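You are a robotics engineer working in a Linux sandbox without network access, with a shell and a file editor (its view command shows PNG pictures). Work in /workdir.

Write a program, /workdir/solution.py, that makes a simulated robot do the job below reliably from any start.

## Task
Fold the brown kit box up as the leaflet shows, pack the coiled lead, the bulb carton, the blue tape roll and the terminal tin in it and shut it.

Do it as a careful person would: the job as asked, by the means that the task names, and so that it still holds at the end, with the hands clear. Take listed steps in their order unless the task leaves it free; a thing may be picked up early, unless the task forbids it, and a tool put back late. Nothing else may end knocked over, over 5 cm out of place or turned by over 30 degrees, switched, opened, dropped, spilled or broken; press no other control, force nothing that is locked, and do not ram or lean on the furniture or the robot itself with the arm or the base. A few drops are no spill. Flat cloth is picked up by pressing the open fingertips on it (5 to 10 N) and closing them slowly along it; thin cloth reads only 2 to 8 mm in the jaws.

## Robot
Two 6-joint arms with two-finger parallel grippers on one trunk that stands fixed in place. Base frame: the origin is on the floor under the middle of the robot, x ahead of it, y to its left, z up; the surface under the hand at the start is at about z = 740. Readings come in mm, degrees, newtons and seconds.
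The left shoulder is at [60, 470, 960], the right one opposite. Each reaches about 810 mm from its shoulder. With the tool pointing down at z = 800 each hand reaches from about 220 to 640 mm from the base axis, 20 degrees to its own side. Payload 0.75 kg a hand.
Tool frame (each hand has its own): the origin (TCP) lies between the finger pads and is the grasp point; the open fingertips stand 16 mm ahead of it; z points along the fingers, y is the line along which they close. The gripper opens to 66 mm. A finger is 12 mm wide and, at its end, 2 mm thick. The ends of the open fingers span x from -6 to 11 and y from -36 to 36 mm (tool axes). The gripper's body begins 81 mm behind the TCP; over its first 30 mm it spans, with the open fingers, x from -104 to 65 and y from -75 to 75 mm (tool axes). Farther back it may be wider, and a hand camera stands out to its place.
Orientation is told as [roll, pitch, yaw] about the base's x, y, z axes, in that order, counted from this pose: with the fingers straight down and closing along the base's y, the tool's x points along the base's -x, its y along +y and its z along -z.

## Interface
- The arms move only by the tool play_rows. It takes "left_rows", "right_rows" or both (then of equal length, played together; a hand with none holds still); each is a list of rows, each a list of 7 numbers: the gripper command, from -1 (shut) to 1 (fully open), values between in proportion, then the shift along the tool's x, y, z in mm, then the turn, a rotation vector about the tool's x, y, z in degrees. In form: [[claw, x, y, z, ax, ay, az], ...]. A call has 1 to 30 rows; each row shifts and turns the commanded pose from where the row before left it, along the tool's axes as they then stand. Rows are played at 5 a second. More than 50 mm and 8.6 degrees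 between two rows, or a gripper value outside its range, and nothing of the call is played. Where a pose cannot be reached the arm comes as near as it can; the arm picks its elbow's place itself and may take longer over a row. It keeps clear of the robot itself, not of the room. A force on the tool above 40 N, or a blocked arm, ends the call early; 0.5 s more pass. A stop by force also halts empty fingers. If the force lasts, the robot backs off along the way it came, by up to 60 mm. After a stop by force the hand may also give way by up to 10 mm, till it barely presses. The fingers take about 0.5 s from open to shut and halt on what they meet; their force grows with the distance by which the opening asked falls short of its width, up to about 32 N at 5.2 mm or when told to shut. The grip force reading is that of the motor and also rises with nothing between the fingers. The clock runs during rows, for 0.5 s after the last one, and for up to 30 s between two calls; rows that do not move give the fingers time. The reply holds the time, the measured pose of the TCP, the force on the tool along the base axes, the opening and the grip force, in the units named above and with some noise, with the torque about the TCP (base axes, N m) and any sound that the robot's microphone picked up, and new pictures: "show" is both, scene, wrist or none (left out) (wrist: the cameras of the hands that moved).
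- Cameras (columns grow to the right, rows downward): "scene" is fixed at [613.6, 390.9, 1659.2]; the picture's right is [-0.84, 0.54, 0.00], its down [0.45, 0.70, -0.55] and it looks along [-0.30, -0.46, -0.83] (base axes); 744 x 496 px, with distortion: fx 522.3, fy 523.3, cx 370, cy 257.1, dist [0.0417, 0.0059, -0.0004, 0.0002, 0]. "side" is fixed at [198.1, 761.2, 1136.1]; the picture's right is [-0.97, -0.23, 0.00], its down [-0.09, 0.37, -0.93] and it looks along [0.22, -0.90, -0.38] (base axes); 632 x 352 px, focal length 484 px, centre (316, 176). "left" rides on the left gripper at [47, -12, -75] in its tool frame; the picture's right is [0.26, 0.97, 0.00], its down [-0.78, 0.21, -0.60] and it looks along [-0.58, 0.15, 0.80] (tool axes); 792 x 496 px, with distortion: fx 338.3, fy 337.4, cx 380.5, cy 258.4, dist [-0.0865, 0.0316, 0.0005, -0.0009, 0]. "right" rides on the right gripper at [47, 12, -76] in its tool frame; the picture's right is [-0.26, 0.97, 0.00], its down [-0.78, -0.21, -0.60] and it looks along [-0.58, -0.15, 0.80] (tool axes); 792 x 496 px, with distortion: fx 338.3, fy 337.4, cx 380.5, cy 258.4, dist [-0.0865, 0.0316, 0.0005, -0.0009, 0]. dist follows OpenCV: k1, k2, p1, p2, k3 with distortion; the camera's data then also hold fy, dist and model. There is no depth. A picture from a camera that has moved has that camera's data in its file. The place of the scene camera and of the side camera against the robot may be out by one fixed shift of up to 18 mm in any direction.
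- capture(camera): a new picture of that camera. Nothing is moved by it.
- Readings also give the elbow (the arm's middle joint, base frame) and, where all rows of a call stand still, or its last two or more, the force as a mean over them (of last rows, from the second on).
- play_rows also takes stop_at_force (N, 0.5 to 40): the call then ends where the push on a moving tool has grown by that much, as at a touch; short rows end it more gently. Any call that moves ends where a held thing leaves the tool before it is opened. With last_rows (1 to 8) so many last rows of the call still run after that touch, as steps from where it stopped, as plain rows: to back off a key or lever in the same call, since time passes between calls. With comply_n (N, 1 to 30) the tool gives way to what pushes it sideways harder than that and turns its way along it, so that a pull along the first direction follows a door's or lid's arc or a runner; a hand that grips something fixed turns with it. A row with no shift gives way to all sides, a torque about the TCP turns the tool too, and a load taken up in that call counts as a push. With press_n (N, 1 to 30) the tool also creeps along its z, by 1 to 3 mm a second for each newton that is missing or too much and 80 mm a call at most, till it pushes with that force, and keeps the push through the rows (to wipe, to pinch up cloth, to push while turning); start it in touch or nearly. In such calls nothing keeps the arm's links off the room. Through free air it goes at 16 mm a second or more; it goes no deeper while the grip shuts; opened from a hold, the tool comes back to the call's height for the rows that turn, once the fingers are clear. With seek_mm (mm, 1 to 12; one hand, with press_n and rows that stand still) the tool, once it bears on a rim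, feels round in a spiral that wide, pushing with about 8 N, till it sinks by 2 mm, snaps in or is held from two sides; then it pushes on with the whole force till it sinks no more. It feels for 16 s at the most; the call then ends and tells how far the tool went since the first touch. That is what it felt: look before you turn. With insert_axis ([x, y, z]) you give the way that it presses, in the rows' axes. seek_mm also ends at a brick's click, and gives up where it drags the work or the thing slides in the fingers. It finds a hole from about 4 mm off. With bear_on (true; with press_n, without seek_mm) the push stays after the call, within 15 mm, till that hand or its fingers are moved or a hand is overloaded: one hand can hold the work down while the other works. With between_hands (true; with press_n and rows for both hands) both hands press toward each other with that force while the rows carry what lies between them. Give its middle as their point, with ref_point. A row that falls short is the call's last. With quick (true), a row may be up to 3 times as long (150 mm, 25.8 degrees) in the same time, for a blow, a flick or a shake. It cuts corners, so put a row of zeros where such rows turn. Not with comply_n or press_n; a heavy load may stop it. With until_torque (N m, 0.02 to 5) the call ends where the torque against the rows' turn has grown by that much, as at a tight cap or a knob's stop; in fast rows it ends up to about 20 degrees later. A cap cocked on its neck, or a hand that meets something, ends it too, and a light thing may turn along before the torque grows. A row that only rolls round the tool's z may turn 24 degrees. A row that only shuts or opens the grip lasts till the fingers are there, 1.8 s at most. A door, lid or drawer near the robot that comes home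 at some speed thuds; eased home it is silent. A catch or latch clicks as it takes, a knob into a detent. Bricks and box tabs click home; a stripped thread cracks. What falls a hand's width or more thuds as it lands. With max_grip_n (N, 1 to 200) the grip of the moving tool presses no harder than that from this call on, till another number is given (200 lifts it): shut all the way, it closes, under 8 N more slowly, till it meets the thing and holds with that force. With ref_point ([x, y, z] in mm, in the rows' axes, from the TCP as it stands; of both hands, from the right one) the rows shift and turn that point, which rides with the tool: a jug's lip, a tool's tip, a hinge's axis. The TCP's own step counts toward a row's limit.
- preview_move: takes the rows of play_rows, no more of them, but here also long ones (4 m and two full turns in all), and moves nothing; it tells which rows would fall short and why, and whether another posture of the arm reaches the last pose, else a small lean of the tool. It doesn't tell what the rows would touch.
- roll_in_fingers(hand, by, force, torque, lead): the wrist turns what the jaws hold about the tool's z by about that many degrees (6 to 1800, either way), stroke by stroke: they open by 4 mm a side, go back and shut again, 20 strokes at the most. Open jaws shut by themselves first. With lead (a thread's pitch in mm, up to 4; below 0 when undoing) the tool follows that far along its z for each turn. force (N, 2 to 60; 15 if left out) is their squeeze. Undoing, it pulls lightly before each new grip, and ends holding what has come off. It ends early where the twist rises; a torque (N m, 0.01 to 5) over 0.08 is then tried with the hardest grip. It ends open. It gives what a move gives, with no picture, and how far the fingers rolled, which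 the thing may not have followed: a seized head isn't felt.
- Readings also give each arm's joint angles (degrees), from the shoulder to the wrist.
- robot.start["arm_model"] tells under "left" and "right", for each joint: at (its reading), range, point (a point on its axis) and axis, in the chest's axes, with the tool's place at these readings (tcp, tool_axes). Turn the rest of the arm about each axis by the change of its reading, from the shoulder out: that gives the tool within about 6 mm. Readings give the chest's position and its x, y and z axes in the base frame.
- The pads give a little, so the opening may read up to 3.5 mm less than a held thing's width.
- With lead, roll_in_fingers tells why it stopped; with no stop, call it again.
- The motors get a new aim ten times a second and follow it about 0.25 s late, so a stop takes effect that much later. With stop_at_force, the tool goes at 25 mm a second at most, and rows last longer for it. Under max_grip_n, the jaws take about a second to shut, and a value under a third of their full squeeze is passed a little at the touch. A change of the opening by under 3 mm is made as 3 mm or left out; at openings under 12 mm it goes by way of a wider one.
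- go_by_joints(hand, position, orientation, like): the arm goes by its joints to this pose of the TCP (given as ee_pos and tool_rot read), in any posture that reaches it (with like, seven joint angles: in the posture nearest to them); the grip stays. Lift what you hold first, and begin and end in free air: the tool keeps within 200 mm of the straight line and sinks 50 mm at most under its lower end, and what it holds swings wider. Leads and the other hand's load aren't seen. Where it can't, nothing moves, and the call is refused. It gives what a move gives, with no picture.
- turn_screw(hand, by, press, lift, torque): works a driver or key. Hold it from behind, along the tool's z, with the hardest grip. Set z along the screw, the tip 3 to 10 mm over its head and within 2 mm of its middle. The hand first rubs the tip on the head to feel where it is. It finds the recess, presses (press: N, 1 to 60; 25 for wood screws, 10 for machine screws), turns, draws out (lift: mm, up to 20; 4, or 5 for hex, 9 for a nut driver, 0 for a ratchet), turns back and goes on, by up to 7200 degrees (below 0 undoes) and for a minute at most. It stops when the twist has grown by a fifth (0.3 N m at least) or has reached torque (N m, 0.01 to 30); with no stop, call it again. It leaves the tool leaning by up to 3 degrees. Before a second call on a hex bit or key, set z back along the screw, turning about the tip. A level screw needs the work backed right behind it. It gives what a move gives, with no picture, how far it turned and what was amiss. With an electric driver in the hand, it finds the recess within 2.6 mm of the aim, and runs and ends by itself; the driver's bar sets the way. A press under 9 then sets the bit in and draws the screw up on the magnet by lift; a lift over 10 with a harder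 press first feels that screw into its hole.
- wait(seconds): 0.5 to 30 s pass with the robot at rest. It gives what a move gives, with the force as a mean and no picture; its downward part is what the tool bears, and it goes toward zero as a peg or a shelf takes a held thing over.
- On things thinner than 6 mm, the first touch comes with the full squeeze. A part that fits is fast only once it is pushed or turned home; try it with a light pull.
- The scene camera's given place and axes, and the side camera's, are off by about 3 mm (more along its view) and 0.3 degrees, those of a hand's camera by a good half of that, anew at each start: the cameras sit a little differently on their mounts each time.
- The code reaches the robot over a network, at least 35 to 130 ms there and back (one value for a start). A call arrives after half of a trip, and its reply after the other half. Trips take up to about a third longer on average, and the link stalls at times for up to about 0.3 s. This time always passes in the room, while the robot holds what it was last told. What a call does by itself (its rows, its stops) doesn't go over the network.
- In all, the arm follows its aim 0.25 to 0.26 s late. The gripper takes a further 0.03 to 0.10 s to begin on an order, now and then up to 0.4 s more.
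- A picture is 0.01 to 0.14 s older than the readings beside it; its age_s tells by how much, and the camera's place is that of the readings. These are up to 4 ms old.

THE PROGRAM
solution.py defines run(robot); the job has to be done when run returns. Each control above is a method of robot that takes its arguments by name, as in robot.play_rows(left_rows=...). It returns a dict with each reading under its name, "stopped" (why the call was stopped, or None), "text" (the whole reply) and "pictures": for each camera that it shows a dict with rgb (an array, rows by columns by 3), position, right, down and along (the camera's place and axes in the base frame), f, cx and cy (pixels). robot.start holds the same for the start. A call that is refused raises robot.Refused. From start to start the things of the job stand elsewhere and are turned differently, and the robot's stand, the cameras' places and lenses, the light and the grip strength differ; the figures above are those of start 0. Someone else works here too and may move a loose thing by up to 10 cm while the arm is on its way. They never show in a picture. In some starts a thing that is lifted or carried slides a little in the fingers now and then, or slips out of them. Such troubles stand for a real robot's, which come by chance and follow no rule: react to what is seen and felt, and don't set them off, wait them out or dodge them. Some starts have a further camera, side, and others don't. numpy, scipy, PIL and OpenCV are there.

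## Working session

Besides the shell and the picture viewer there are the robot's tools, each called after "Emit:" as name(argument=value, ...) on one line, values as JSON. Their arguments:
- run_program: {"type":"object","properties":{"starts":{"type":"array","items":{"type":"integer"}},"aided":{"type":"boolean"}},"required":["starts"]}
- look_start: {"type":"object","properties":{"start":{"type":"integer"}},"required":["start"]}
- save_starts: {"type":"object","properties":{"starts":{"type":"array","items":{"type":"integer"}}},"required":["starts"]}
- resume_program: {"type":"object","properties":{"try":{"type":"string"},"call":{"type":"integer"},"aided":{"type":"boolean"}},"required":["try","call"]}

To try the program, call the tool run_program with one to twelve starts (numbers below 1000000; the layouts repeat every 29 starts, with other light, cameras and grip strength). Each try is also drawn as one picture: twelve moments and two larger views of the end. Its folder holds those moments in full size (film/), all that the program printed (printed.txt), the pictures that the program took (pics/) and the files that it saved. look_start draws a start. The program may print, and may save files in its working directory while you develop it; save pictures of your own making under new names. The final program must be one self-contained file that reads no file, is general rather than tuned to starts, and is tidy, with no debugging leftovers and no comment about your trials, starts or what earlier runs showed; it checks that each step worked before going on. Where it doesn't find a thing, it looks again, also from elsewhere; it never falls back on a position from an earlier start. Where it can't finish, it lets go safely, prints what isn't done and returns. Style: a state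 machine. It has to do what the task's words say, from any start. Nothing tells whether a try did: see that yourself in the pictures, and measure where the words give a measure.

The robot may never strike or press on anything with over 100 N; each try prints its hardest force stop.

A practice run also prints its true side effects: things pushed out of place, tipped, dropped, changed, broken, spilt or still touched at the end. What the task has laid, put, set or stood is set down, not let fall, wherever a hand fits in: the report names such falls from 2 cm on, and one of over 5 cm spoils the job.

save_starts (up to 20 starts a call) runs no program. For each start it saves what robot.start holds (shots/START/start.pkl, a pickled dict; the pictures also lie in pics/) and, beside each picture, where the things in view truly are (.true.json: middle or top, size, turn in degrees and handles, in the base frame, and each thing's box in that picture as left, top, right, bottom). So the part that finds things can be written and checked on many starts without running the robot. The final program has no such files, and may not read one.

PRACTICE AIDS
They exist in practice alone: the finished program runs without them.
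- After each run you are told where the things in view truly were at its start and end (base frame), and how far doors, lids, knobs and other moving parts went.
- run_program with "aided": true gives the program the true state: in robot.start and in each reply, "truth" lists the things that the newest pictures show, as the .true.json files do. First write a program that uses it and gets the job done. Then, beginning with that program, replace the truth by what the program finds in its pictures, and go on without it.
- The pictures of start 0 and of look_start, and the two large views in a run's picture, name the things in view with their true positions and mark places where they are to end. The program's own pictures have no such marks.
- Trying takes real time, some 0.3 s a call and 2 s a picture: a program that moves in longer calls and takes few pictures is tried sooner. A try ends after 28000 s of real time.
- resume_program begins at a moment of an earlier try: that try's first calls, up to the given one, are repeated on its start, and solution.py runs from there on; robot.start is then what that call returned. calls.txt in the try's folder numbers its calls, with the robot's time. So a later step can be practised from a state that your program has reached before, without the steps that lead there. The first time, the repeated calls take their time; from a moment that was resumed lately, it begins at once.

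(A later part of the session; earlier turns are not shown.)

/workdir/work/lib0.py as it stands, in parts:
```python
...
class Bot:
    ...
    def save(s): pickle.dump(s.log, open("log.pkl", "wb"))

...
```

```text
truly, parts that move: brown kit box right back ear turns from 90 (shut) to 0 (open) degrees: 0 at the start, -29.7 to 143.2 on the way, 89.5 at the end; brown kit box back wall turns from 90 (shut) to 0 (open) degrees: -0 at the start, -0.6 to 88.9 on the way, 87.7 at the end; brown kit box right side turns from 90 (shut) to 0 (open) degrees: -0 at the start, -13.3 to 148.6 on the way, 89.9 at the end; brown kit box inner wall turns from 90 (shut) to 0 (open) degrees: -0 at the start, -3.5 to 108.7 on the way, 96.1 at the end; brown kit box right lid wing turns from 90 (shut) to 0 (open) degrees: 0 at the start, 0 to 150.9 on the way, 89.8 at the end; brown kit box wall top turns from 90 (shut) to 0 (open) degrees: -0 at the start, -0.4 to 97.9 on the way, 84.3 at the end; brown kit box lid turns from 90 (shut) to 0 (open) degrees: 0 at the start, -2 to 92.7 on the way, 92.7 at the end; brown kit box front wall turns from 90 (shut) to 0 (open) degrees: -0 at the start, -0.7 to 90.5 on the way, 89.5 at the end

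start 181: the program ran to its end; ended at 1268 s after 586 calls; force stops 0; side effects: none; picture: runs/089_start181/film.png
truly, at the start (base frame, mm): brown kit box middle [467.0, -9.0, 741.0], turned 166.0 degrees; coiled lead middle [319.0, 206.0, 750.0], turned -110.0 degrees; brown kit box inside top [467.0, -10.0, 742.0], turned 166.0 degrees; bulb carton middle [545.0, 248.0, 754.0], turned -24.0 degrees; blue tape roll middle [642.0, 240.0, 749.0], turned 16.0 degrees; terminal tin middle [501.0, -427.0, 750.0], turned -54.0 degrees; brown kit box lid middle [415.0, -222.0, 741.0], turned to 0.0 degrees (shut 90.0, open 0.0); brown kit box right lid wing middle [314.0, -201.0, 741.0], turned to 0.0 degrees (shut 90.0, open 0.0); brown kit box back wall middle [440.0, -118.0, 741.0], turned to -0.0 degrees (shut 90.0, open 0.0); brown kit box right back ear middle [331.0, -90.0, 741.0], turned to 0.0 degrees (shut 90.0, open 0.0); brown kit box lid flap middle [390.0, -322.0, 741.0], turned to 0.0 degrees (shut 90.0, open 0.0); brown kit box left lid wing middle [514.0, -250.0, 741.0], turned to 0.0 degrees (shut 90.0, open 0.0); brown kit box left back ear middle [550.0, -144.0, 741.0], turned to 0.0 degrees (shut 90.0, open 0.0); brown kit box right front ear middle [385.0, 127.0, 741.0], turned to -0.0 degrees (shut 90.0, open 0.0); brown kit box right side middle [358.0, 18.0, 741.0], turned to -0.0 degrees (shut 90.0, open 0.0); brown kit box inner wall middle [507.0, 156.0, 741.0], turned to -0.0 degrees (shut 90.0, open 0.0)
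truly, at the end (base frame, mm): brown kit box middle [382.0, 2.0, 741.0], turned -180.0 degrees; coiled lead middle [413.0, 33.0, 753.0], turned -157.0 degrees; brown kit box inside top [382.0, 0.0, 742.0], turned -180.0 degrees; bulb carton middle [343.0, 32.0, 756.0], turned -90.0 degrees; blue tape roll middle [414.0, -31.0, 752.0], turned -53.0 degrees; brown kit box wall top middle [381.0, 85.0, 794.0], turned to 84.2 degrees (shut 90.0, open 0.0); brown kit box lid flap middle [381.0, 77.0, 773.0], turned to 87.8 degrees (shut 90.0, open 0.0); brown kit box front wall middle [381.0, 88.0, 768.0], turned to 89.5 degrees (shut 90.0, open 0.0); brown kit box right front ear middle [324.0, 84.0, 768.0], turned to 89.6 degrees (shut 90.0, open 0.0); brown kit box inner wall middle [381.0, 81.0, 768.0], turned to 95.0 degrees (shut 90.0, open 0.0); brown kit box left front ear middle [439.0, 85.0, 768.0], turned to 89.6 degrees (shut 90.0, open 0.0); brown kit box lid middle [382.0, -5.0, 794.0], turned to 91.9 degrees (shut 90.0, open 0.0); brown kit box back wall middle [382.0, -85.0, 768.0], turned to 87.6 degrees (shut 90.0, open 0.0); brown kit box right lid wing middle [299.0, -1.0, 774.0], turned to 88.2 degrees (shut 90.0, open 0.0); brown kit box left back ear middle [440.0, -81.0, 768.0], turned to 89.5 degrees (shut 90.0, open 0.0); brown kit box right side middle [295.0, 1.0, 768.0], turned to 89.2 degrees (shut 90.0, open 0.0)
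truly, parts that move: brown kit box lid turns from 90 (shut) to 0 (open) degrees: 0 at the start, -0.9 to 92 on the way, 91.9 at the end; brown kit box right lid wing turns from 90 (shut) to 0 (open) degrees: 0 at the start, 0 to 149.2 on the way, 88.2 at the end; brown kit box back wall turns from 90 (shut) to 0 (open) degrees: -0 at the start, -1.2 to 88.3 on the way, 87.6 at the end; brown kit box right back ear turns from 90 (shut) to 0 (open) degrees: 0 at the start, -34 to 143 on the way, 89.5 at the end; brown kit box lid flap turns from 90 (shut) to 0 (open) degrees: 0 at the start, 0 to 102 on the way, 87.8 at the end; brown kit box left lid wing turns from 90 (shut) to 0 (open) degrees: 0 at the start, 0 to 156.9 on the way, 92.4 at the end; brown kit box left back ear turns from 90 (shut) to 0 (open) degrees: 0 at the start, -68.7 to 148.1 on the way, 89.5 at the end; brown kit box right front ear turns from 90 (shut) to 0 (open) degrees: -0 at the start, -34.1 to 139.4 on the way, 89.6 at the end

start 184: the program ran to its end; ended at 1255 s after 590 calls; force stops 0; side effects: none; picture: runs/089_start184/film.png
truly, at the start (base frame, mm): brown kit box middle [428.0, -61.0, 741.0], turned 176.0 degrees; coiled lead middle [399.0, 213.0, 750.0], turned -59.0 degrees; brown kit box inside top [427.0, -62.0, 742.0], turned 176.0 degrees; bulb carton middle [580.0, 147.0, 754.0], turned -100.0 degrees; blue tape roll middle [526.0, 322.0, 749.0], turned -30.0 degrees; terminal tin middle [455.0, -482.0, 750.0], turned -160.0 degrees; brown kit box back wall middle [419.0, -172.0, 741.0], turned to -0.0 degrees (shut 90.0, open 0.0); brown kit box right back ear middle [307.0, -163.0, 741.0], turned to 0.0 degrees (shut 90.0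, open 0.0); brown kit box lid middle [411.0, -279.0, 741.0], turned to 0.0 degrees (shut 90.0, open 0.0); brown kit box right side middle [315.0, -52.0, 741.0], turned to -0.0 degrees (shut 90.0, open 0.0); brown kit box right lid wing middle [308.0, -275.0, 741.0], turned to 0.0 degrees (shut 90.0, open 0.0); brown kit box left back ear middle [531.0, -180.0, 741.0], turned to 0.0 degrees (shut 90.0, open 0.0); brown kit box left side middle [540.0, -69.0, 741.0], turned to -0.0 degrees (shut 90.0, open 0.0); brown kit box left lid wing middle [513.0, -291.0, 741.0], turned to 0.0 degrees (shut 90.0, open 0.0); brown kit box front wall middle [436.0, 51.0, 741.0], turned to -0.0 degrees (shut 90.0, open 0.0); brown kit box lid flap middle [403.0, -382.0, 741.0], turned to 0.0 degrees (shut 90.0, open 0.0)
truly, at the end (base frame, mm): brown kit box middle [391.0, 3.0, 741.0], turned -179.0 degrees; coiled lead middle [421.0, 34.0, 753.0], turned -110.0 degrees; brown kit box inside top [391.0, 2.0, 742.0], turned -179.0 degrees; bulb carton middle [350.0, 33.0, 756.0], turned -89.0 degrees; blue tape roll middle [422.0, -29.0, 752.0], turned 79.0 degrees; terminal tin middle [363.0, -38.0, 753.0], turned 113.0 degrees; brown kit box wall top middle [390.0, 86.0, 794.0], turned to 85.8 degrees (shut 90.0, open 0.0); brown kit box front wall middle [390.0, 89.0, 768.0], turned to 89.5 degrees (shut 90.0, open 0.0); brown kit box lid flap middle [390.0, 79.0, 770.0], turned to 85.7 degrees (shut 90.0, open 0.0); brown kit box inner wall middle [390.0, 83.0, 768.0], turned to 94.6 degrees (shut 90.0, open 0.0); brown kit box right front ear middle [333.0, 85.0, 767.0], turned to 89.6 degrees (shut 90.0, open 0.0); brown kit box left front ear middle [447.0, 87.0, 767.0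], turned to 89.6 degrees (shut 90.0, open 0.0); brown kit box lid middle [391.0, -3.0, 793.0], turned to 92.8 degrees (shut 90.0, open 0.0); brown kit box back wall middle [393.0, -84.0, 768.0], turned to 87.7 degrees (shut 90.0, open 0.0); brown kit box right back ear middle [336.0, -81.0, 767.0], turned to 89.5 degrees (shut 90.0, open 0.0); brown kit box right lid wing middle [309.0, -1.0, 772.0], turned to 90.5 degrees (shut 90.0, open 0.0)
truly, parts that move: brown kit box back wall turns from 90 (shut) to 0 (open) degrees: -0 at the start, -0.7 to 88.1 on the way, 87.7 at the end; brown kit box right back ear turns from 90 (shut) to 0 (open) degrees: 0 at the start, -27.8 to 142.6 on the way, 89.5 at the end; brown kit box lid turns from 90 (shut) to 0 (open) degrees: 0 at the start, -0.6 to 92.8 on the way, 92.8 at the end; brown kit box right side turns from 90 (shut) to 0 (open) degrees: -0 at the start, -11.6 to 148.5 on the way, 90.4 at the end; brown kit box right lid wing turns from 90 (shut) to 0 (open) degrees: 0 at the start, 0 to 152.5 on the way, 90.5 at the end; brown kit box left back ear turns from 90 (shut) to 0 (open) degrees: 0 at the start, -37.5 to 148.2 on the way, 89.5 at the end; brown kit box left side turns from 90 (shut) to 0 (open) degrees: -0 at the start, -0 to 150.4 on the way, 90.5 at the end; brown kit box left lid wing turns from 90 (shut) to 0 (open) degrees: 0 at the start, 0 to 156.5 on the way, 92.4 at the end

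start 186: the program ran to its end; ended at 1251 s after 579 calls; force stops 0; side effects: none; picture: runs/089_start186/film.png
truly, at the start (base frame, mm): brown kit box middle [450.0, -6.0, 741.0], turned 175.0 degrees; coiled lead middle [327.0, 243.0, 750.0], turned 127.0 degrees; brown kit box inside top [450.0, -7.0, 742.0], turned 175.0 degrees; bulb carton middle [474.0, 239.0, 754.0], turned -19.0 degrees; blue tape roll middle [606.0, 195.0, 749.0], turned 130.0 degrees; terminal tin middle [328.0, -427.0, 750.0], turned -106.0 degrees; brown kit box right back ear middle [328.0, -107.0, 741.0], turned to 0.0 degrees (shut 90.0, open 0.0); brown kit box back wall middle [440.0, -117.0, 741.0], turned to -0.0 degrees (shut 90.0, open 0.0); brown kit box right side middle [338.0, 4.0, 741.0], turned to -0.0 degrees (shut 90.0, open 0.0); brown kit box right lid wing middle [329.0, -220.0, 741.0], turned to 0.0 degrees (shut 90.0, open 0.0); brown kit box inner wall middle [464.0, 163.0, 741.0], turned to -0.0 degrees (shut 90.0, open 0.0); brown kit box wall top middle [462.0, 135.0, 741.0], turned to -0.0 degrees (shut 90.0, open 0.0); brown kit box lid middle [431.0, -225.0, 741.0], turned to 0.0 degrees (shut 90.0, open 0.0); brown kit box front wall middle [459.0, 106.0, 741.0], turned to -0.0 degrees (shut 90.0, open 0.0); brown kit box right front ear middle [347.0, 115.0, 741.0], turned to -0.0 degrees (shut 90.0, open 0.0); brown kit box left back ear middle [552.0, -126.0, 741.0], turned to 0.0 degrees (shut 90.0, open 0.0)
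truly, at the end (base frame, mm): brown kit box middle [379.0, 8.0, 741.0], turned -179.0 degrees; coiled lead middle [410.0, 38.0, 753.0], turned 78.0 degrees; brown kit box inside top [379.0, 7.0, 742.0], turned -179.0 degrees; bulb carton middle [338.0, 38.0, 756.0], turned -88.0 degrees; blue tape roll middle [411.0, -30.0, 752.0], turned -111.0 degrees; terminal tin middle [345.0, -37.0, 753.0], turned 155.0 degrees; brown kit box wall top middle [378.0, 91.0, 794.0], turned to 85.9 degrees (shut 90.0, open 0.0); brown kit box lid flap middle [378.0, 84.0, 771.0], turned to 86.0 degrees (shut 90.0, open 0.0); brown kit box front wall middle [378.0, 94.0, 768.0], turned to 89.5 degrees (shut 90.0, open 0.0); brown kit box right front ear middle [321.0, 90.0, 768.0], turned to 89.6 degrees (shut 90.0, open 0.0); brown kit box inner wall middle [378.0, 88.0, 768.0], turned to 94.5 degrees (shut 90.0, open 0.0); brown kit box left front ear middle [435.0, 92.0, 768.0], turned to 89.6 degrees (shut 90.0, open 0.0); brown kit box lid middle [379.0, 2.0, 794.0], turned to 92.5 degrees (shut 90.0, open 0.0); brown kit box back wall middle [380.0, -79.0, 768.0], turned to 87.7 degrees (shut 90.0, open 0.0); brown kit box right back ear middle [323.0, -76.0, 768.0], turned to 89.5 degrees (shut 90.0, open 0.0); brown kit box right lid wing middle [297.0, 4.0, 773.0], turned to 89.7 degrees (shut 90.0, open 0.0)
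truly, parts that move: brown kit box right back ear turns from 90 (shut) to 0 (open) degrees: 0 at the start, -45.6 to 139.8 on the way, 89.5 at the end; brown kit box back wall turns from 90 (shut) to 0 (open) degrees: -0 at the start, -0.9 to 87.9 on the way, 87.7 at the end; brown kit box right side turns from 90 (shut) to 0 (open) degrees: -0 at the start, -6 to 152.2 on the way, 89.4 at the end; brown kit box right lid wing turns from 90 (shut) to 0 (open) degrees: 0 at the start, 0 to 150.9 on the way, 89.7 at the end; brown kit box inner wall turns from 90 (shut) to 0 (open) degrees: -0 at the start, -4.2 to 107.6 on the way, 94.5 at the end; brown kit box wall top turns from 90 (shut) to 0 (open) degrees: -0 at the start, -0.7 to 97.9 on the way, 85.9 at the end; brown kit box lid turns from 90 (shut) to 0 (open) degrees: 0 at the start, -0.9 to 92.5 on the way, 92.5 at the end; brown kit box front wall turns from 90 (shut) to 0 (open) degrees: -0 at the start, -1.2 to 90.7 on the way, 89.5 at the end

start 217: the program ran to its end; ended at 1292 s after 621 calls; force stops 0; side effects: none; picture: runs/089_start217/film.png
truly, at the start (base frame, mm): brown kit box middle [448.0, -132.0, 741.0], turned 159.0 degrees; coiled lead middle [426.0, 118.0, 750.0], turned 132.0 degrees; brown kit box inside top [448.0, -133.0, 742.0], turned 159.0 degrees; bulb carton middle [449.0, 233.0, 754.0], turned -30.0 degrees; blue tape roll middle [529.0, 129.0, 749.0], turned -43.0 degrees; terminal tin middle [507.0, -481.0, 750.0], turned -83.0 degrees; brown kit box left back ear middle [513.0, -276.0, 741.0], turned to 0.0 degrees (shut 90.0, open 0.0); brown kit box back wall middle [408.0, -236.0, 741.0], turned to -0.0 degrees (shut 90.0,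 open 0.0); brown kit box left lid wing middle [463.0, -377.0, 741.0], turned to 0.0 degrees (shut 90.0, open 0.0); brown kit box lid middle [369.0, -336.0, 741.0], turned to -0.0 degrees (shut 90.0, open 0.0); brown kit box left side middle [553.0, -173.0, 741.0], turned to -0.0 degrees (shut 90.0, open 0.0); brown kit box right front ear middle [384.0, 13.0, 741.0], turned to -0.0 degrees (shut 90.0, open 0.0); brown kit box right back ear middle [303.0, -195.0, 741.0], turned to 0.0 degrees (shut 90.0, open 0.0); brown kit box right lid wing middle [272.0, -303.0, 741.0], turned to 0.0 degrees (shut 90.0, open 0.0); brown kit box inner wall middle [510.0, 26.0, 741.0], turned to -0.0 degrees (shut 90.0, open 0.0); brown kit box right side middle [343.0, -91.0, 741.0], turned to -0.0 degrees (shut 90.0, open 0.0)
truly, at the end (base frame, mm): brown kit box middle [384.0, -4.0, 741.0], turned -179.0 degrees; coiled lead middle [412.0, 22.0, 753.0], turned 88.0 degrees; bulb carton middle [343.0, 23.0, 756.0], turned -89.0 degrees; blue tape roll middle [411.0, -38.0, 752.0], turned 85.0 degrees; terminal tin middle [349.0, -42.0, 753.0], turned -170.0 degrees; brown kit box wall top middle [382.0, 79.0, 794.0], turned to 89.8 degrees (shut 90.0, open 0.0); brown kit box lid flap middle [382.0, 72.0, 773.0], turned to 87.0 degrees (shut 90.0, open 0.0); brown kit box front wall middle [382.0, 82.0, 768.0], turned to 89.5 degrees (shut 90.0, open 0.0); brown kit box inner wall middle [382.0, 76.0, 768.0], turned to 90.3 degrees (shut 90.0, open 0.0); brown kit box left front ear middle [440.0, 80.0, 768.0], turned to 89.6 degrees (shut 90.0, open 0.0); brown kit box lid middle [384.0, -10.0, 794.0], turned to 91.9 degrees (shut 90.0, open 0.0); brown kit box back wall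 middle [385.0, -91.0, 768.0], turned to 87.6 degrees (shut 90.0, open 0.0); brown kit box right back ear middle [327.0, -88.0, 768.0], turned to 89.5 degrees (shut 90.0, open 0.0); brown kit box right lid wing middle [302.0, -8.0, 774.0], turned to 90.9 degrees (shut 90.0, open 0.0); brown kit box right side middle [297.0, -5.0, 768.0], turned to 89.3 degrees (shut 90.0, open 0.0); brown kit box left back ear middle [443.0, -86.0, 768.0], turned to 89.5 degrees (shut 90.0, open 0.0)
truly, parts that move: brown kit box left back ear turns from 90 (shut) to 0 (open) degrees: 0 at the start, -73.5 to 146.9 on the way, 89.5 at the end; brown kit box back wall turns from 90 (shut) to 0 (open) degrees: -0 at the start, -1.2 to 90.5 on the way, 87.6 at the end; brown kit box left lid wing turns from 90 (shut) to 0 (open) degrees: 0 at the start, 0 to 155.7 on the way, 92.4 at the end; brown kit box lid turns from 90 (shut) to 0 (open) degrees: -0 at the start, -0.4 to 91.9 on the way, 91.9 at the end; brown kit box left side turns from 90 (shut) to 0 (open) degrees: -0 at the start, -0 to 160.2 on the way, 89.3 at the end; brown kit box right front ear turns from 90 (shut) to 0 (open) degrees: -0 at the start, -34.5 to 137.2 on the way, 89.6 at the end; brown kit box right back ear turns from 90 (shut) to 0 (open) degrees: 0 at the start, -34.4 to 144.3 on the way, 89.5 at the end; brown kit box right lid wing turns from 90 (shut) to 0 (open) degrees: 0 at the start, 0 to 153 on the way, 90.9 at the end

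start 192: the program ran to its end; ended at 1281 s after 599 calls; force stops 0; side effects: none; picture: runs/089_start192/film.png
truly, at the start (base frame, mm): brown kit box middle [446.0, -155.0, 741.0], turned 12.0 degrees; coiled lead middle [467.0, 327.0, 750.0], turned 56.0 degrees; brown kit box inside top [446.0, -154.0, 742.0], turned 12.0 degrees; bulb carton middle [351.0, 255.0, 754.0], turned -172.0 degrees; blue tape roll middle [604.0, 241.0, 749.0], turned 159.0 degrees; terminal tin middle [322.0, -500.0, 750.0], turned -69.0 degrees; brown kit box left side middle [336.0, -179.0, 741.0], turned to -0.0 degrees (shut 90.0, open 0.0); brown kit box left back ear middle [313.0, -70.0, 741.0], turned to 0.0 degrees (shut 90.0, open 0.0); brown kit box left lid wing middle [298.0, 41.0, 741.0], turned to 0.0 degrees (shut 90.0, open 0.0); brown kit box back wall middle [422.0, -46.0, 741.0], turned to -0.0 degrees (shut 90.0, open 0.0); brown kit box lid flap middle [377.0, 160.0, 741.0], turned to 0.0 degrees (shut 90.0, open 0.0); brown kit box left front ear middle [361.0, -289.0, 741.0], turned to -0.0 degrees (shut 90.0, open 0.0); brown kit box lid middle [399.0, 59.0, 741.0], turned to 0.0 degrees (shut 90.0, open 0.0); brown kit box front wall middle [470.0, -265.0, 741.0], turned to -0.0 degrees (shut 90.0, open 0.0); brown kit box wall top middle [477.0, -293.0, 741.0], turned to -0.0 degrees (shut 90.0, open 0.0); brown kit box right side middle [556.0, -131.0, 741.0], turned to -0.0 degrees (shut 90.0, open 0.0)
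truly, at the end (base frame, mm): brown kit box middle [376.0, -5.0, 741.0], turned -1.0 degrees; coiled lead middle [403.0, -37.0, 753.0], turned 161.0 degrees; brown kit box inside top [376.0, -3.0, 742.0], turned -1.0 degrees; bulb carton middle [337.0, -30.0, 756.0], turned -91.0 degrees; blue tape roll middle [407.0, 31.0, 752.0], turned -97.0 degrees; terminal tin middle [345.0, 34.0, 753.0], turned 25.0 degrees; brown kit box wall top middle [374.0, -88.0, 794.0], turned to 88.1 degrees (shut 90.0, open 0.0); brown kit box lid flap middle [374.0, -81.0, 775.0], turned to 87.2 degrees (shut 90.0, open 0.0); brown kit box front wall middle [374.0, -90.0, 768.0], turned to 89.5 degrees (shut 90.0, open 0.0); brown kit box inner wall middle [374.0, -85.0, 768.0], turned to 92.4 degrees (shut 90.0, open 0.0); brown kit box left front ear middle [316.0, -86.0, 768.0], turned to 89.6 degrees (shut 90.0, open 0.0); brown kit box right front ear middle [430.0, -89.0, 767.0], turned to 89.6 degrees (shut 90.0, open 0.0); brown kit box back wall middle [378.0, 82.0, 768.0], turned to 87.6 degrees (shut 90.0, open 0.0); brown kit box lid middle [376.0, 2.0, 795.0], turned to 91.2 degrees (shut 90.0, open 0.0); brown kit box left back ear middle [320.0, 80.0, 768.0], turned to 89.5 degrees (shut 90.0, open 0.0); brown kit box right back ear middle [435.0, 77.0, 767.0], turned to 89.5 degrees (shut 90.0, open 0.0)
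truly, parts that move: brown kit box left side turns from 90 (shut) to 0 (open) degrees: -0 at the start, -11.5 to 148 on the way, 89.5 at the end; brown kit box left back ear turns from 90 (shut) to 0 (open) degrees: 0 at the start, -27.7 to 143.1 on the way, 89.5 at the end; brown kit box left lid wing turns from 90 (shut) to 0 (open) degrees: 0 at the start, 0 to 152.1 on the way, 90.7 at the end; brown kit box back wall turns from 90 (shut) to 0 (open) degrees: -0 at the start, -0.7 to 90.5 on the way, 87.6 at the end; brown kit box lid flap turns from 90 (shut) to 0 (open) degrees: 0 at the start, 0 to 116.5 on the way, 87.2 at the end; brown kit box left front ear turns from 90 (shut) to 0 (open) degrees: -0 at the start, -27.7 to 139.9 on the way, 89.6 at the end; brown kit box lid turns from 90 (shut) to 0 (open) degrees: 0 at the start, -2.4 to 91.2 on the way, 91.2 at the end; brown kit box front wall turns from 90 (shut) to 0 (open) degrees: -0 at the start, -0.1 to 90.5 on the way, 89.5 at the end

start 194: the program ran to its end; ended at 1334 s after 626 calls; force stops 0; side effects: none; picture: runs/089_start194/film.png
truly, at the start (base frame, mm): brown kit box middle [426.0, -37.0, 741.0], turned 143.0 degrees; coiled lead middle [514.0, 244.0, 750.0], turned -168.0 degrees; brown kit box inside top [425.0, -38.0, 742.0], turned 143.0 degrees; bulb carton middle [407.0, 292.0, 754.0], turned 169.0 degrees; blue tape roll middle [617.0, 151.0, 749.0], turned 164.0 degrees; terminal tin middle [478.0, -381.0, 750.0], turned 1.0 degrees; brown kit box right back ear middle [269.0, -58.0, 741.0], turned to 0.0 degrees (shut 90.0, open 0.0); brown kit box back wall middle [358.0, -126.0, 741.0], turned to -0.0 degrees (shut 90.0, open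 0.0); brown kit box right lid wing middle [209.0, -152.0, 741.0], turned to 0.0 degrees (shut 90.0, open 0.0); brown kit box lid middle [293.0, -212.0, 741.0], turned to -0.0 degrees (shut 90.0, open 0.0); brown kit box right side middle [336.0, 31.0, 741.0], turned to 0.0 degrees (shut 90.0, open 0.0); brown kit box right front ear middle [404.0, 121.0, 741.0], turned to -0.0 degrees (shut 90.0, open 0.0); brown kit box left back ear middle [448.0, -193.0, 741.0], turned to 0.0 degrees (shut 90.0, open 0.0); brown kit box lid flap middle [231.0, -294.0, 741.0], turned to 0.0 degrees (shut 90.0, open 0.0); brown kit box left lid wing middle [373.0, -276.0, 741.0], turned to 0.0 degrees (shut 90.0, open 0.0); brown kit box left side middle [516.0, -105.0, 741.0], turned to -0.0 degrees (shut 90.0, open 0.0)
truly, at the end (base frame, mm): brown kit box middle [383.0, 9.0, 741.0], turned -177.0 degrees; coiled lead middle [410.0, 41.0, 753.0], turned 131.0 degrees; brown kit box inside top [383.0, 8.0, 742.0], turned -177.0 degrees; bulb carton middle [342.0, 38.0, 756.0], turned 93.0 degrees; blue tape roll middle [417.0, -26.0, 752.0], turned 107.0 degrees; terminal tin middle [350.0, -33.0, 753.0], turned -99.0 degrees; brown kit box wall top middle [379.0, 92.0, 794.0], turned to 92.4 degrees (shut 90.0, open 0.0); brown kit box lid flap middle [379.0, 85.0, 772.0], turned to 86.4 degrees (shut 90.0, open 0.0); brown kit box front wall middle [379.0, 95.0, 768.0], turned to 89.5 degrees (shut 90.0, open 0.0); brown kit box right front ear middle [322.0, 89.0, 768.0], turned to 89.6 degrees (shut 90.0, open 0.0); brown kit box inner wall middle [379.0, 89.0, 768.0], turned to 88.1 degrees (shut 90.0, open 0.0); brown kit box left front ear middle [436.0, 94.0, 768.0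], turned to 89.6 degrees (shut 90.0, open 0.0); brown kit box lid middle [383.0, 3.0, 794.0], turned to 92.1 degrees (shut 90.0, open 0.0); brown kit box back wall middle [387.0, -78.0, 768.0], turned to 87.6 degrees (shut 90.0, open 0.0); brown kit box right back ear middle [329.0, -77.0, 768.0], turned to 89.5 degrees (shut 90.0, open 0.0); brown kit box right lid wing middle [301.0, 3.0, 773.0], turned to 90.8 degrees (shut 90.0, open 0.0)
truly, parts that move: brown kit box right back ear turns from 90 (shut) to 0 (open) degrees: 0 at the start, -30.7 to 142.6 on the way, 89.5 at the end; brown kit box back wall turns from 90 (shut) to 0 (open) degrees: -0 at the start, -0.4 to 88.3 on the way, 87.6 at the end; brown kit box right lid wing turns from 90 (shut) to 0 (open) degrees: 0 at the start, 0 to 152.6 on the way, 90.8 at the end; brown kit box lid turns from 90 (shut) to 0 (open) degrees: -0 at the start, -1.6 to 92.2 on the way, 92.1 at the end; brown kit box right side turns from 90 (shut) to 0 (open) degrees: 0 at the start, -9.2 to 148.8 on the way, 89.5 at the end; brown kit box right front ear turns from 90 (shut) to 0 (open) degrees: -0 at the start, -30.8 to 139.6 on the way, 89.6 at the end; brown kit box left back ear turns from 90 (shut) to 0 (open) degrees: 0 at the start, -72 to 147.1 on the way, 89.5 at the end; brown kit box lid flap turns from 90 (shut) to 0 (open) degrees: 0 at the start, 0 to 111.7 on the way, 86.4 at the end

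start 195: the program ran to its end; ended at 1305 s after 632 calls; force stops 0; side effects: none; picture: runs/089_start195/film.png
truly, at the start (base frame, mm): brown kit box middle [365.0, 8.0, 741.0], turned -169.0 degrees; coiled lead middle [345.0, 283.0, 750.0], turned 60.0 degrees; brown kit box inside top [365.0, 6.0, 742.0], turned -169.0 degrees; bulb carton middle [594.0, 205.0, 754.0], turned -104.0 degrees; blue tape roll middle [495.0, 250.0, 749.0], turned -101.0 degrees; terminal tin middle [457.0, -405.0, 750.0], turned -28.0 degrees; brown kit box back wall middle [386.0, -102.0, 741.0], turned to -0.0 degrees (shut 90.0, open 0.0); brown kit box right back ear middle [276.0, -123.0, 741.0], turned to 0.0 degrees (shut 90.0, open 0.0); brown kit box right side middle [255.0, -14.0, 741.0], turned to -0.0 degrees (shut 90.0, open 0.0); brown kit box lid middle [407.0, -208.0, 741.0], turned to 0.0 degrees (shut 90.0, open 0.0); brown kit box left back ear middle [497.0, -80.0, 741.0], turned to 0.0 degrees (shut 90.0, open 0.0); brown kit box right lid wing middle [306.0, -231.0, 741.0], turned to 0.0 degrees (shut 90.0, open 0.0); brown kit box left side middle [476.0, 29.0, 741.0], turned to -0.0 degrees (shut 90.0, open 0.0); brown kit box inner wall middle [333.0, 175.0, 741.0], turned to -0.0 degrees (shut 90.0, open 0.0); brown kit box front wall middle [344.0, 118.0, 741.0], turned to -0.0 degrees (shut 90.0, open 0.0); brown kit box wall top middle [338.0, 146.0, 741.0], turned to -0.0 degrees (shut 90.0, open 0.0)
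truly, at the end (base frame, mm): brown kit box middle [382.0, 2.0, 741.0], turned -180.0 degrees; coiled lead middle [412.0, 34.0, 753.0], turned 5.0 degrees; brown kit box inside top [382.0, 1.0, 742.0], turned -180.0 degrees; bulb carton middle [344.0, 34.0, 756.0], turned -90.0 degrees; blue tape roll middle [412.0, -32.0, 752.0], turned 15.0 degrees; terminal tin middle [351.0, -36.0, 753.0], turned -128.0 degrees; brown kit box wall top middle [382.0, 85.0, 794.0], turned to 91.0 degrees (shut 90.0, open 0.0); brown kit box lid flap middle [382.0, 78.0, 772.0], turned to 86.2 degrees (shut 90.0, open 0.0); brown kit box front wall middle [382.0, 88.0, 768.0], turned to 89.5 degrees (shut 90.0, open 0.0); brown kit box right front ear middle [325.0, 85.0, 768.0], turned to 89.6 degrees (shut 90.0, open 0.0); brown kit box inner wall middle [382.0, 82.0, 768.0], turned to 89.5 degrees (shut 90.0, open 0.0); brown kit box left front ear middle [439.0, 85.0, 767.0], turned to 89.6 degrees (shut 90.0, open 0.0); brown kit box back wall middle [383.0, -85.0, 768.0], turned to 87.6 degrees (shut 90.0, open 0.0); brown kit box lid middle [382.0, -4.0, 794.0], turned to 92.3 degrees (shut 90.0, open 0.0); brown kit box right back ear middle [325.0, -81.0, 768.0], turned to 89.5 degrees (shut 90.0, open 0.0); brown kit box left back ear middle [440.0, -81.0, 767.0], turned to 89.5 degrees (shut 90.0, open 0.0)
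truly, parts that move: brown kit box back wall turns from 90 (shut) to 0 (open) degrees: -0 at the start, -0.8 to 89.6 on the way, 87.6 at the end; brown kit box right back ear turns from 90 (shut) to 0 (open) degrees: 0 at the start, -33.6 to 139.9 on the way, 89.5 at the end; brown kit box right side turns from 90 (shut) to 0 (open) degrees: -0 at the start, -9.3 to 149.5 on the way, 89.3 at the end; brown kit box lid turns from 90 (shut) to 0 (open) degrees: 0 at the start, -1.2 to 92.3 on the way, 92.3 at the end; brown kit box left back ear turns from 90 (shut) to 0 (open) degrees: 0 at the start, -70.9 to 149.1 on the way, 89.5 at the end; brown kit box right lid wing turns from 90 (shut) to 0 (open) degrees: 0 at the start, 0 to 153.7 on the way, 91.5 at the end; brown kit box left side turns from 90 (shut) to 0 (open) degrees: -0 at the start, -0 to 159.4 on the way, 90.2 at the end; brown kit box inner wall turns from 90 (shut) to 0 (open) degrees: -0 at the start, -3.9 to 108.8 on the way, 89.5 at the end

start 230: the program ran to its end; ended at 1343 s after 594 calls; force stops 0; side effects: none; picture: runs/089_start230/film.png
truly, at the start (base frame, mm): brown kit box middle [384.0, -104.0, 741.0], turned 8.0 degrees; coiled lead middle [469.0, 347.0, 750.0], turned -74.0 degrees; brown kit box inside top [383.0, -103.0, 742.0], turned 8.0 degrees; bulb carton middle [470.0, 258.0, 754.0], turned 1.0 degrees; blue tape roll middle [638.0, 272.0, 749.0], turned -9.0 degrees; terminal tin middle [344.0, -518.0, 750.0], turned -129.0 degrees; brown kit box lid flap middle [340.0, 216.0, 741.0], turned to 0.0 degrees (shut 90.0, open 0.0); brown kit box lid middle [354.0, 114.0, 741.0], turned to 0.0 degrees (shut 90.0, open 0.0); brown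 kit box right lid wing middle [456.0, 131.0, 741.0], turned to 0.0 degrees (shut 90.0, open 0.0); brown kit box left lid wing middle [252.0, 103.0, 741.0], turned to 0.0 degrees (shut 90.0, open 0.0); brown kit box back wall middle [369.0, 7.0, 741.0], turned to -0.0 degrees (shut 90.0, open 0.0); brown kit box right back ear middle [480.0, 21.0, 741.0], turned to 0.0 degrees (shut 90.0, open 0.0); brown kit box left side middle [272.0, -119.0, 741.0], turned to -0.0 degrees (shut 90.0, open 0.0); brown kit box left front ear middle [287.0, -230.0, 741.0], turned to -0.0 degrees (shut 90.0, open 0.0); brown kit box front wall middle [399.0, -215.0, 741.0], turned to -0.0 degrees (shut 90.0, open 0.0); brown kit box wall top middle [403.0, -244.0, 741.0], turned to -0.0 degrees (shut 90.0, open 0.0)
truly, at the end (base frame, mm): brown kit box middle [382.0, -6.0, 741.0], turned 0.0 degrees; coiled lead middle [411.0, -36.0, 753.0], turned 32.0 degrees; brown kit box inside top [382.0, -5.0, 742.0], turned 0.0 degrees; bulb carton middle [344.0, -36.0, 756.0], turned 89.0 degrees; blue tape roll middle [413.0, 26.0, 752.0], turned -84.0 degrees; terminal tin middle [350.0, 34.0, 753.0], turned -30.0 degrees; brown kit box wall top middle [382.0, -89.0, 794.0], turned to 88.3 degrees (shut 90.0, open 0.0); brown kit box left front ear middle [324.0, -89.0, 768.0], turned to 89.6 degrees (shut 90.0, open 0.0); brown kit box front wall middle [382.0, -92.0, 768.0], turned to 89.5 degrees (shut 90.0, open 0.0); brown kit box lid flap middle [382.0, -83.0, 770.0], turned to 86.5 degrees (shut 90.0, open 0.0); brown kit box inner wall middle [382.0, -86.0, 768.0], turned to 92.2 degrees (shut 90.0, open 0.0); brown kit box right front ear middle [439.0, -89.0, 767.0], turned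 to 89.6 degrees (shut 90.0, open 0.0); brown kit box lid middle [382.0, 0.0, 793.0], turned to 92.1 degrees (shut 90.0, open 0.0); brown kit box back wall middle [383.0, 80.0, 768.0], turned to 88.3 degrees (shut 90.0, open 0.0); brown kit box left back ear middle [325.0, 77.0, 768.0], turned to 89.5 degrees (shut 90.0, open 0.0); brown kit box left lid wing middle [301.0, -3.0, 772.0], turned to 91.5 degrees (shut 90.0, open 0.0)
truly, parts that move: brown kit box lid flap turns from 90 (shut) to 0 (open) degrees: 0 at the start, 0 to 109.4 on the way, 86.5 at the end; brown kit box lid turns from 90 (shut) to 0 (open) degrees: 0 at the start, -0.8 to 92.1 on the way, 92.1 at the end; brown kit box right lid wing turns from 90 (shut) to 0 (open) degrees: 0 at the start, 0 to 153.2 on the way, 91.1 at the end; brown kit box left lid wing turns from 90 (shut) to 0 (open) degrees: 0 at the start, 0 to 153.8 on the way, 91.5 at the end; brown kit box back wall turns from 90 (shut) to 0 (open) degrees: -0 at the start, -0.4 to 90.5 on the way, 88.3 at the end; brown kit box right back ear turns from 90 (shut) to 0 (open) degrees: 0 at the start, -72.6 to 148.1 on the way, 89.5 at the end; brown kit box left side turns from 90 (shut) to 0 (open) degrees: -0 at the start, -13.4 to 147 on the way, 89.3 at the end; brown kit box left front ear turns from 90 (shut) to 0 (open) degrees: -0 at the start, -26.7 to 140.2 on the way, 89.6 at the end
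pack the blue tape roll: the hand missed the blue tape roll

start 260: the program ran to its end; ended at 1264 s after 599 calls; force stops 0; side effects: none; picture: runs/089_start260/film.png
truly, at the start (base frame, mm): brown kit box middle [476.0, -33.0, 741.0], turned 178.0 degrees; coiled lead middle [407.0, 233.0, 750.0], turned 59.0 degrees; brown kit box inside top [476.0, -35.0, 742.0], turned 178.0 degrees; bulb carton middle [517.0, 368.0, 754.0], turned -83.0 degrees; blue tape roll middle [528.0, 222.0, 749.0], turned -41.0 degrees; terminal tin middle [602.0, -460.0, 750.0], turned -84.0 degrees; brown kit box right front ear middle [368.0, 83.0, 741.0], turned to -0.0 degrees (shut 90.0, open 0.0); brown kit box inner wall middle [482.0, 137.0, 741.0], turned to -0.0 degrees (shut 90.0, open 0.0); brown kit box wall top middle [481.0, 108.0, 741.0], turned to -0.0 degrees (shut 90.0, open 0.0); brown kit box front wall middle [480.0, 79.0, 741.0], turned to -0.0 degrees (shut 90.0, open 0.0); brown kit box right side middle [363.0, -29.0, 741.0], turned to -0.0 degrees (shut 90.0, open 0.0); brown kit box right back ear middle [359.0, -140.0, 741.0], turned to 0.0 degrees (shut 90.0, open 0.0); brown kit box left front ear middle [592.0, 75.0, 741.0], turned to -0.0 degrees (shut 90.0, open 0.0); brown kit box right lid wing middle [364.0, -252.0, 741.0], turned to 0.0 degrees (shut 90.0, open 0.0); brown kit box back wall middle [471.0, -145.0, 741.0], turned to -0.0 degrees (shut 90.0, open 0.0); brown kit box left side middle [588.0, -37.0, 741.0], turned to -0.0 degrees (shut 90.0, open 0.0)
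truly, at the end (base frame, mm): brown kit box middle [414.0, 7.0, 741.0], turned -178.0 degrees; coiled lead middle [445.0, 41.0, 753.0], turned 26.0 degrees; brown kit box inside top [414.0, 6.0, 742.0], turned -178.0 degrees; bulb carton middle [376.0, 37.0, 756.0], turned -87.0 degrees; blue tape roll middle [445.0, -30.0, 752.0], turned -102.0 degrees; terminal tin middle [387.0, -38.0, 753.0], turned -164.0 degrees; brown kit box wall top middle [411.0, 90.0, 794.0], turned to 81.6 degrees (shut 90.0, open 0.0); brown kit box front wall middle [411.0, 93.0, 768.0], turned to 89.5 degrees (shut 90.0, open 0.0); brown kit box lid flap middle [411.0, 83.0, 771.0], turned to 87.1 degrees (shut 90.0, open 0.0); brown kit box inner wall middle [411.0, 87.0, 769.0], turned to 97.6 degrees (shut 90.0, open 0.0); brown kit box right front ear middle [355.0, 88.0, 767.0], turned to 89.6 degrees (shut 90.0, open 0.0); brown kit box left front ear middle [467.0, 92.0, 767.0], turned to 89.6 degrees (shut 90.0, open 0.0); brown kit box lid middle [414.0, 1.0, 793.0], turned to 92.7 degrees (shut 90.0, open 0.0); brown kit box back wall middle [417.0, -80.0, 768.0], turned to 87.7 degrees (shut 90.0, open 0.0); brown kit box right back ear middle [360.0, -78.0, 767.0], turned to 89.5 degrees (shut 90.0, open 0.0); brown kit box right lid wing middle [332.0, 1.0, 773.0], turned to 90.0 degrees (shut 90.0, open 0.0)
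truly, parts that move: brown kit box right front ear turns from 90 (shut) to 0 (open) degrees: -0 at the start, -31 to 139.8 on the way, 89.6 at the end; brown kit box inner wall turns from 90 (shut) to 0 (open) degrees: -0 at the start, -3.7 to 109.8 on the way, 97.6 at the end; brown kit box wall top turns from 90 (shut) to 0 (open) degrees: -0 at the start, -0.1 to 86.6 on the way, 81.6 at the end; brown kit box front wall turns from 90 (shut) to 0 (open) degrees: -0 at the start, -0.1 to 90.5 on the way, 89.5 at the end; brown kit box right side turns from 90 (shut) to 0 (open) degrees: -0 at the start, -6.8 to 148.9 on the way, 91.4 at the end; brown kit box right back ear turns from 90 (shut) to 0 (open) degrees: 0 at the start, -30.9 to 138.9 on the way, 89.5 at the end; brown kit box left front ear turns from 90 (shut) to 0 (open) degrees: -0 at the start, -62.1 to 141.1 on the way, 89.6 at the end; brown kit box right lid wing turns from 90 (shut) to 0 (open) degrees: 0 at the start, 0 to 151.7 on the way, 90 at the end
pack the coiled lead: stopped in row 7 (left hand): the held thing left the tool; the commanded pose is now the measured one
pack the terminal tin: stopped in row 5 (right hand): the held thing left the tool; the commanded pose is now the measured one
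```

```bash
cd /workdir; python3 - <<'E'
from PIL import Image
import glob
im=Image.new('RGB',(1584,992))
for r,s in enumerate((181,260)):
    d=f'/workdir/runs/089_start{s}'
    fs=sorted(glob.glob(d+'/pics/*.png'))
    pick=[fs[-8],fs[-7],fs[-6],fs[-4],fs[-1],sorted(glob.glob(d+'/film/*.png'))[-1]]
    print(pick)
    for i,f in enumerate(pick): im.paste(Image.open(f).convert('RGB').resize((396,248)),((i%4)*396,r*496+i//4*248))
im.save('/workdir/work/a.png')
E
```

```text
['/workdir/runs/089_start181/pics/553_left.png', '/workdir/runs/089_start181/pics/560_right.png', '/workdir/runs/089_start181/pics/574_right.png', '/workdir/runs/089_start181/pics/580_right.png', '/workdir/runs/089_start181/pics/643_right.png', '/workdir/runs/089_start181/film/11_1268s.png']
['/workdir/runs/089_start260/pics/559_right.png', '/workdir/runs/089_start260/pics/563_right.png', '/workdir/runs/089_start260/pics/580_right.png', '/workdir/runs/089_start260/pics/585_right.png', '/workdir/runs/089_start260/pics/655_right.png', '/workdir/runs/089_start260/film/11_1264s.png']
```

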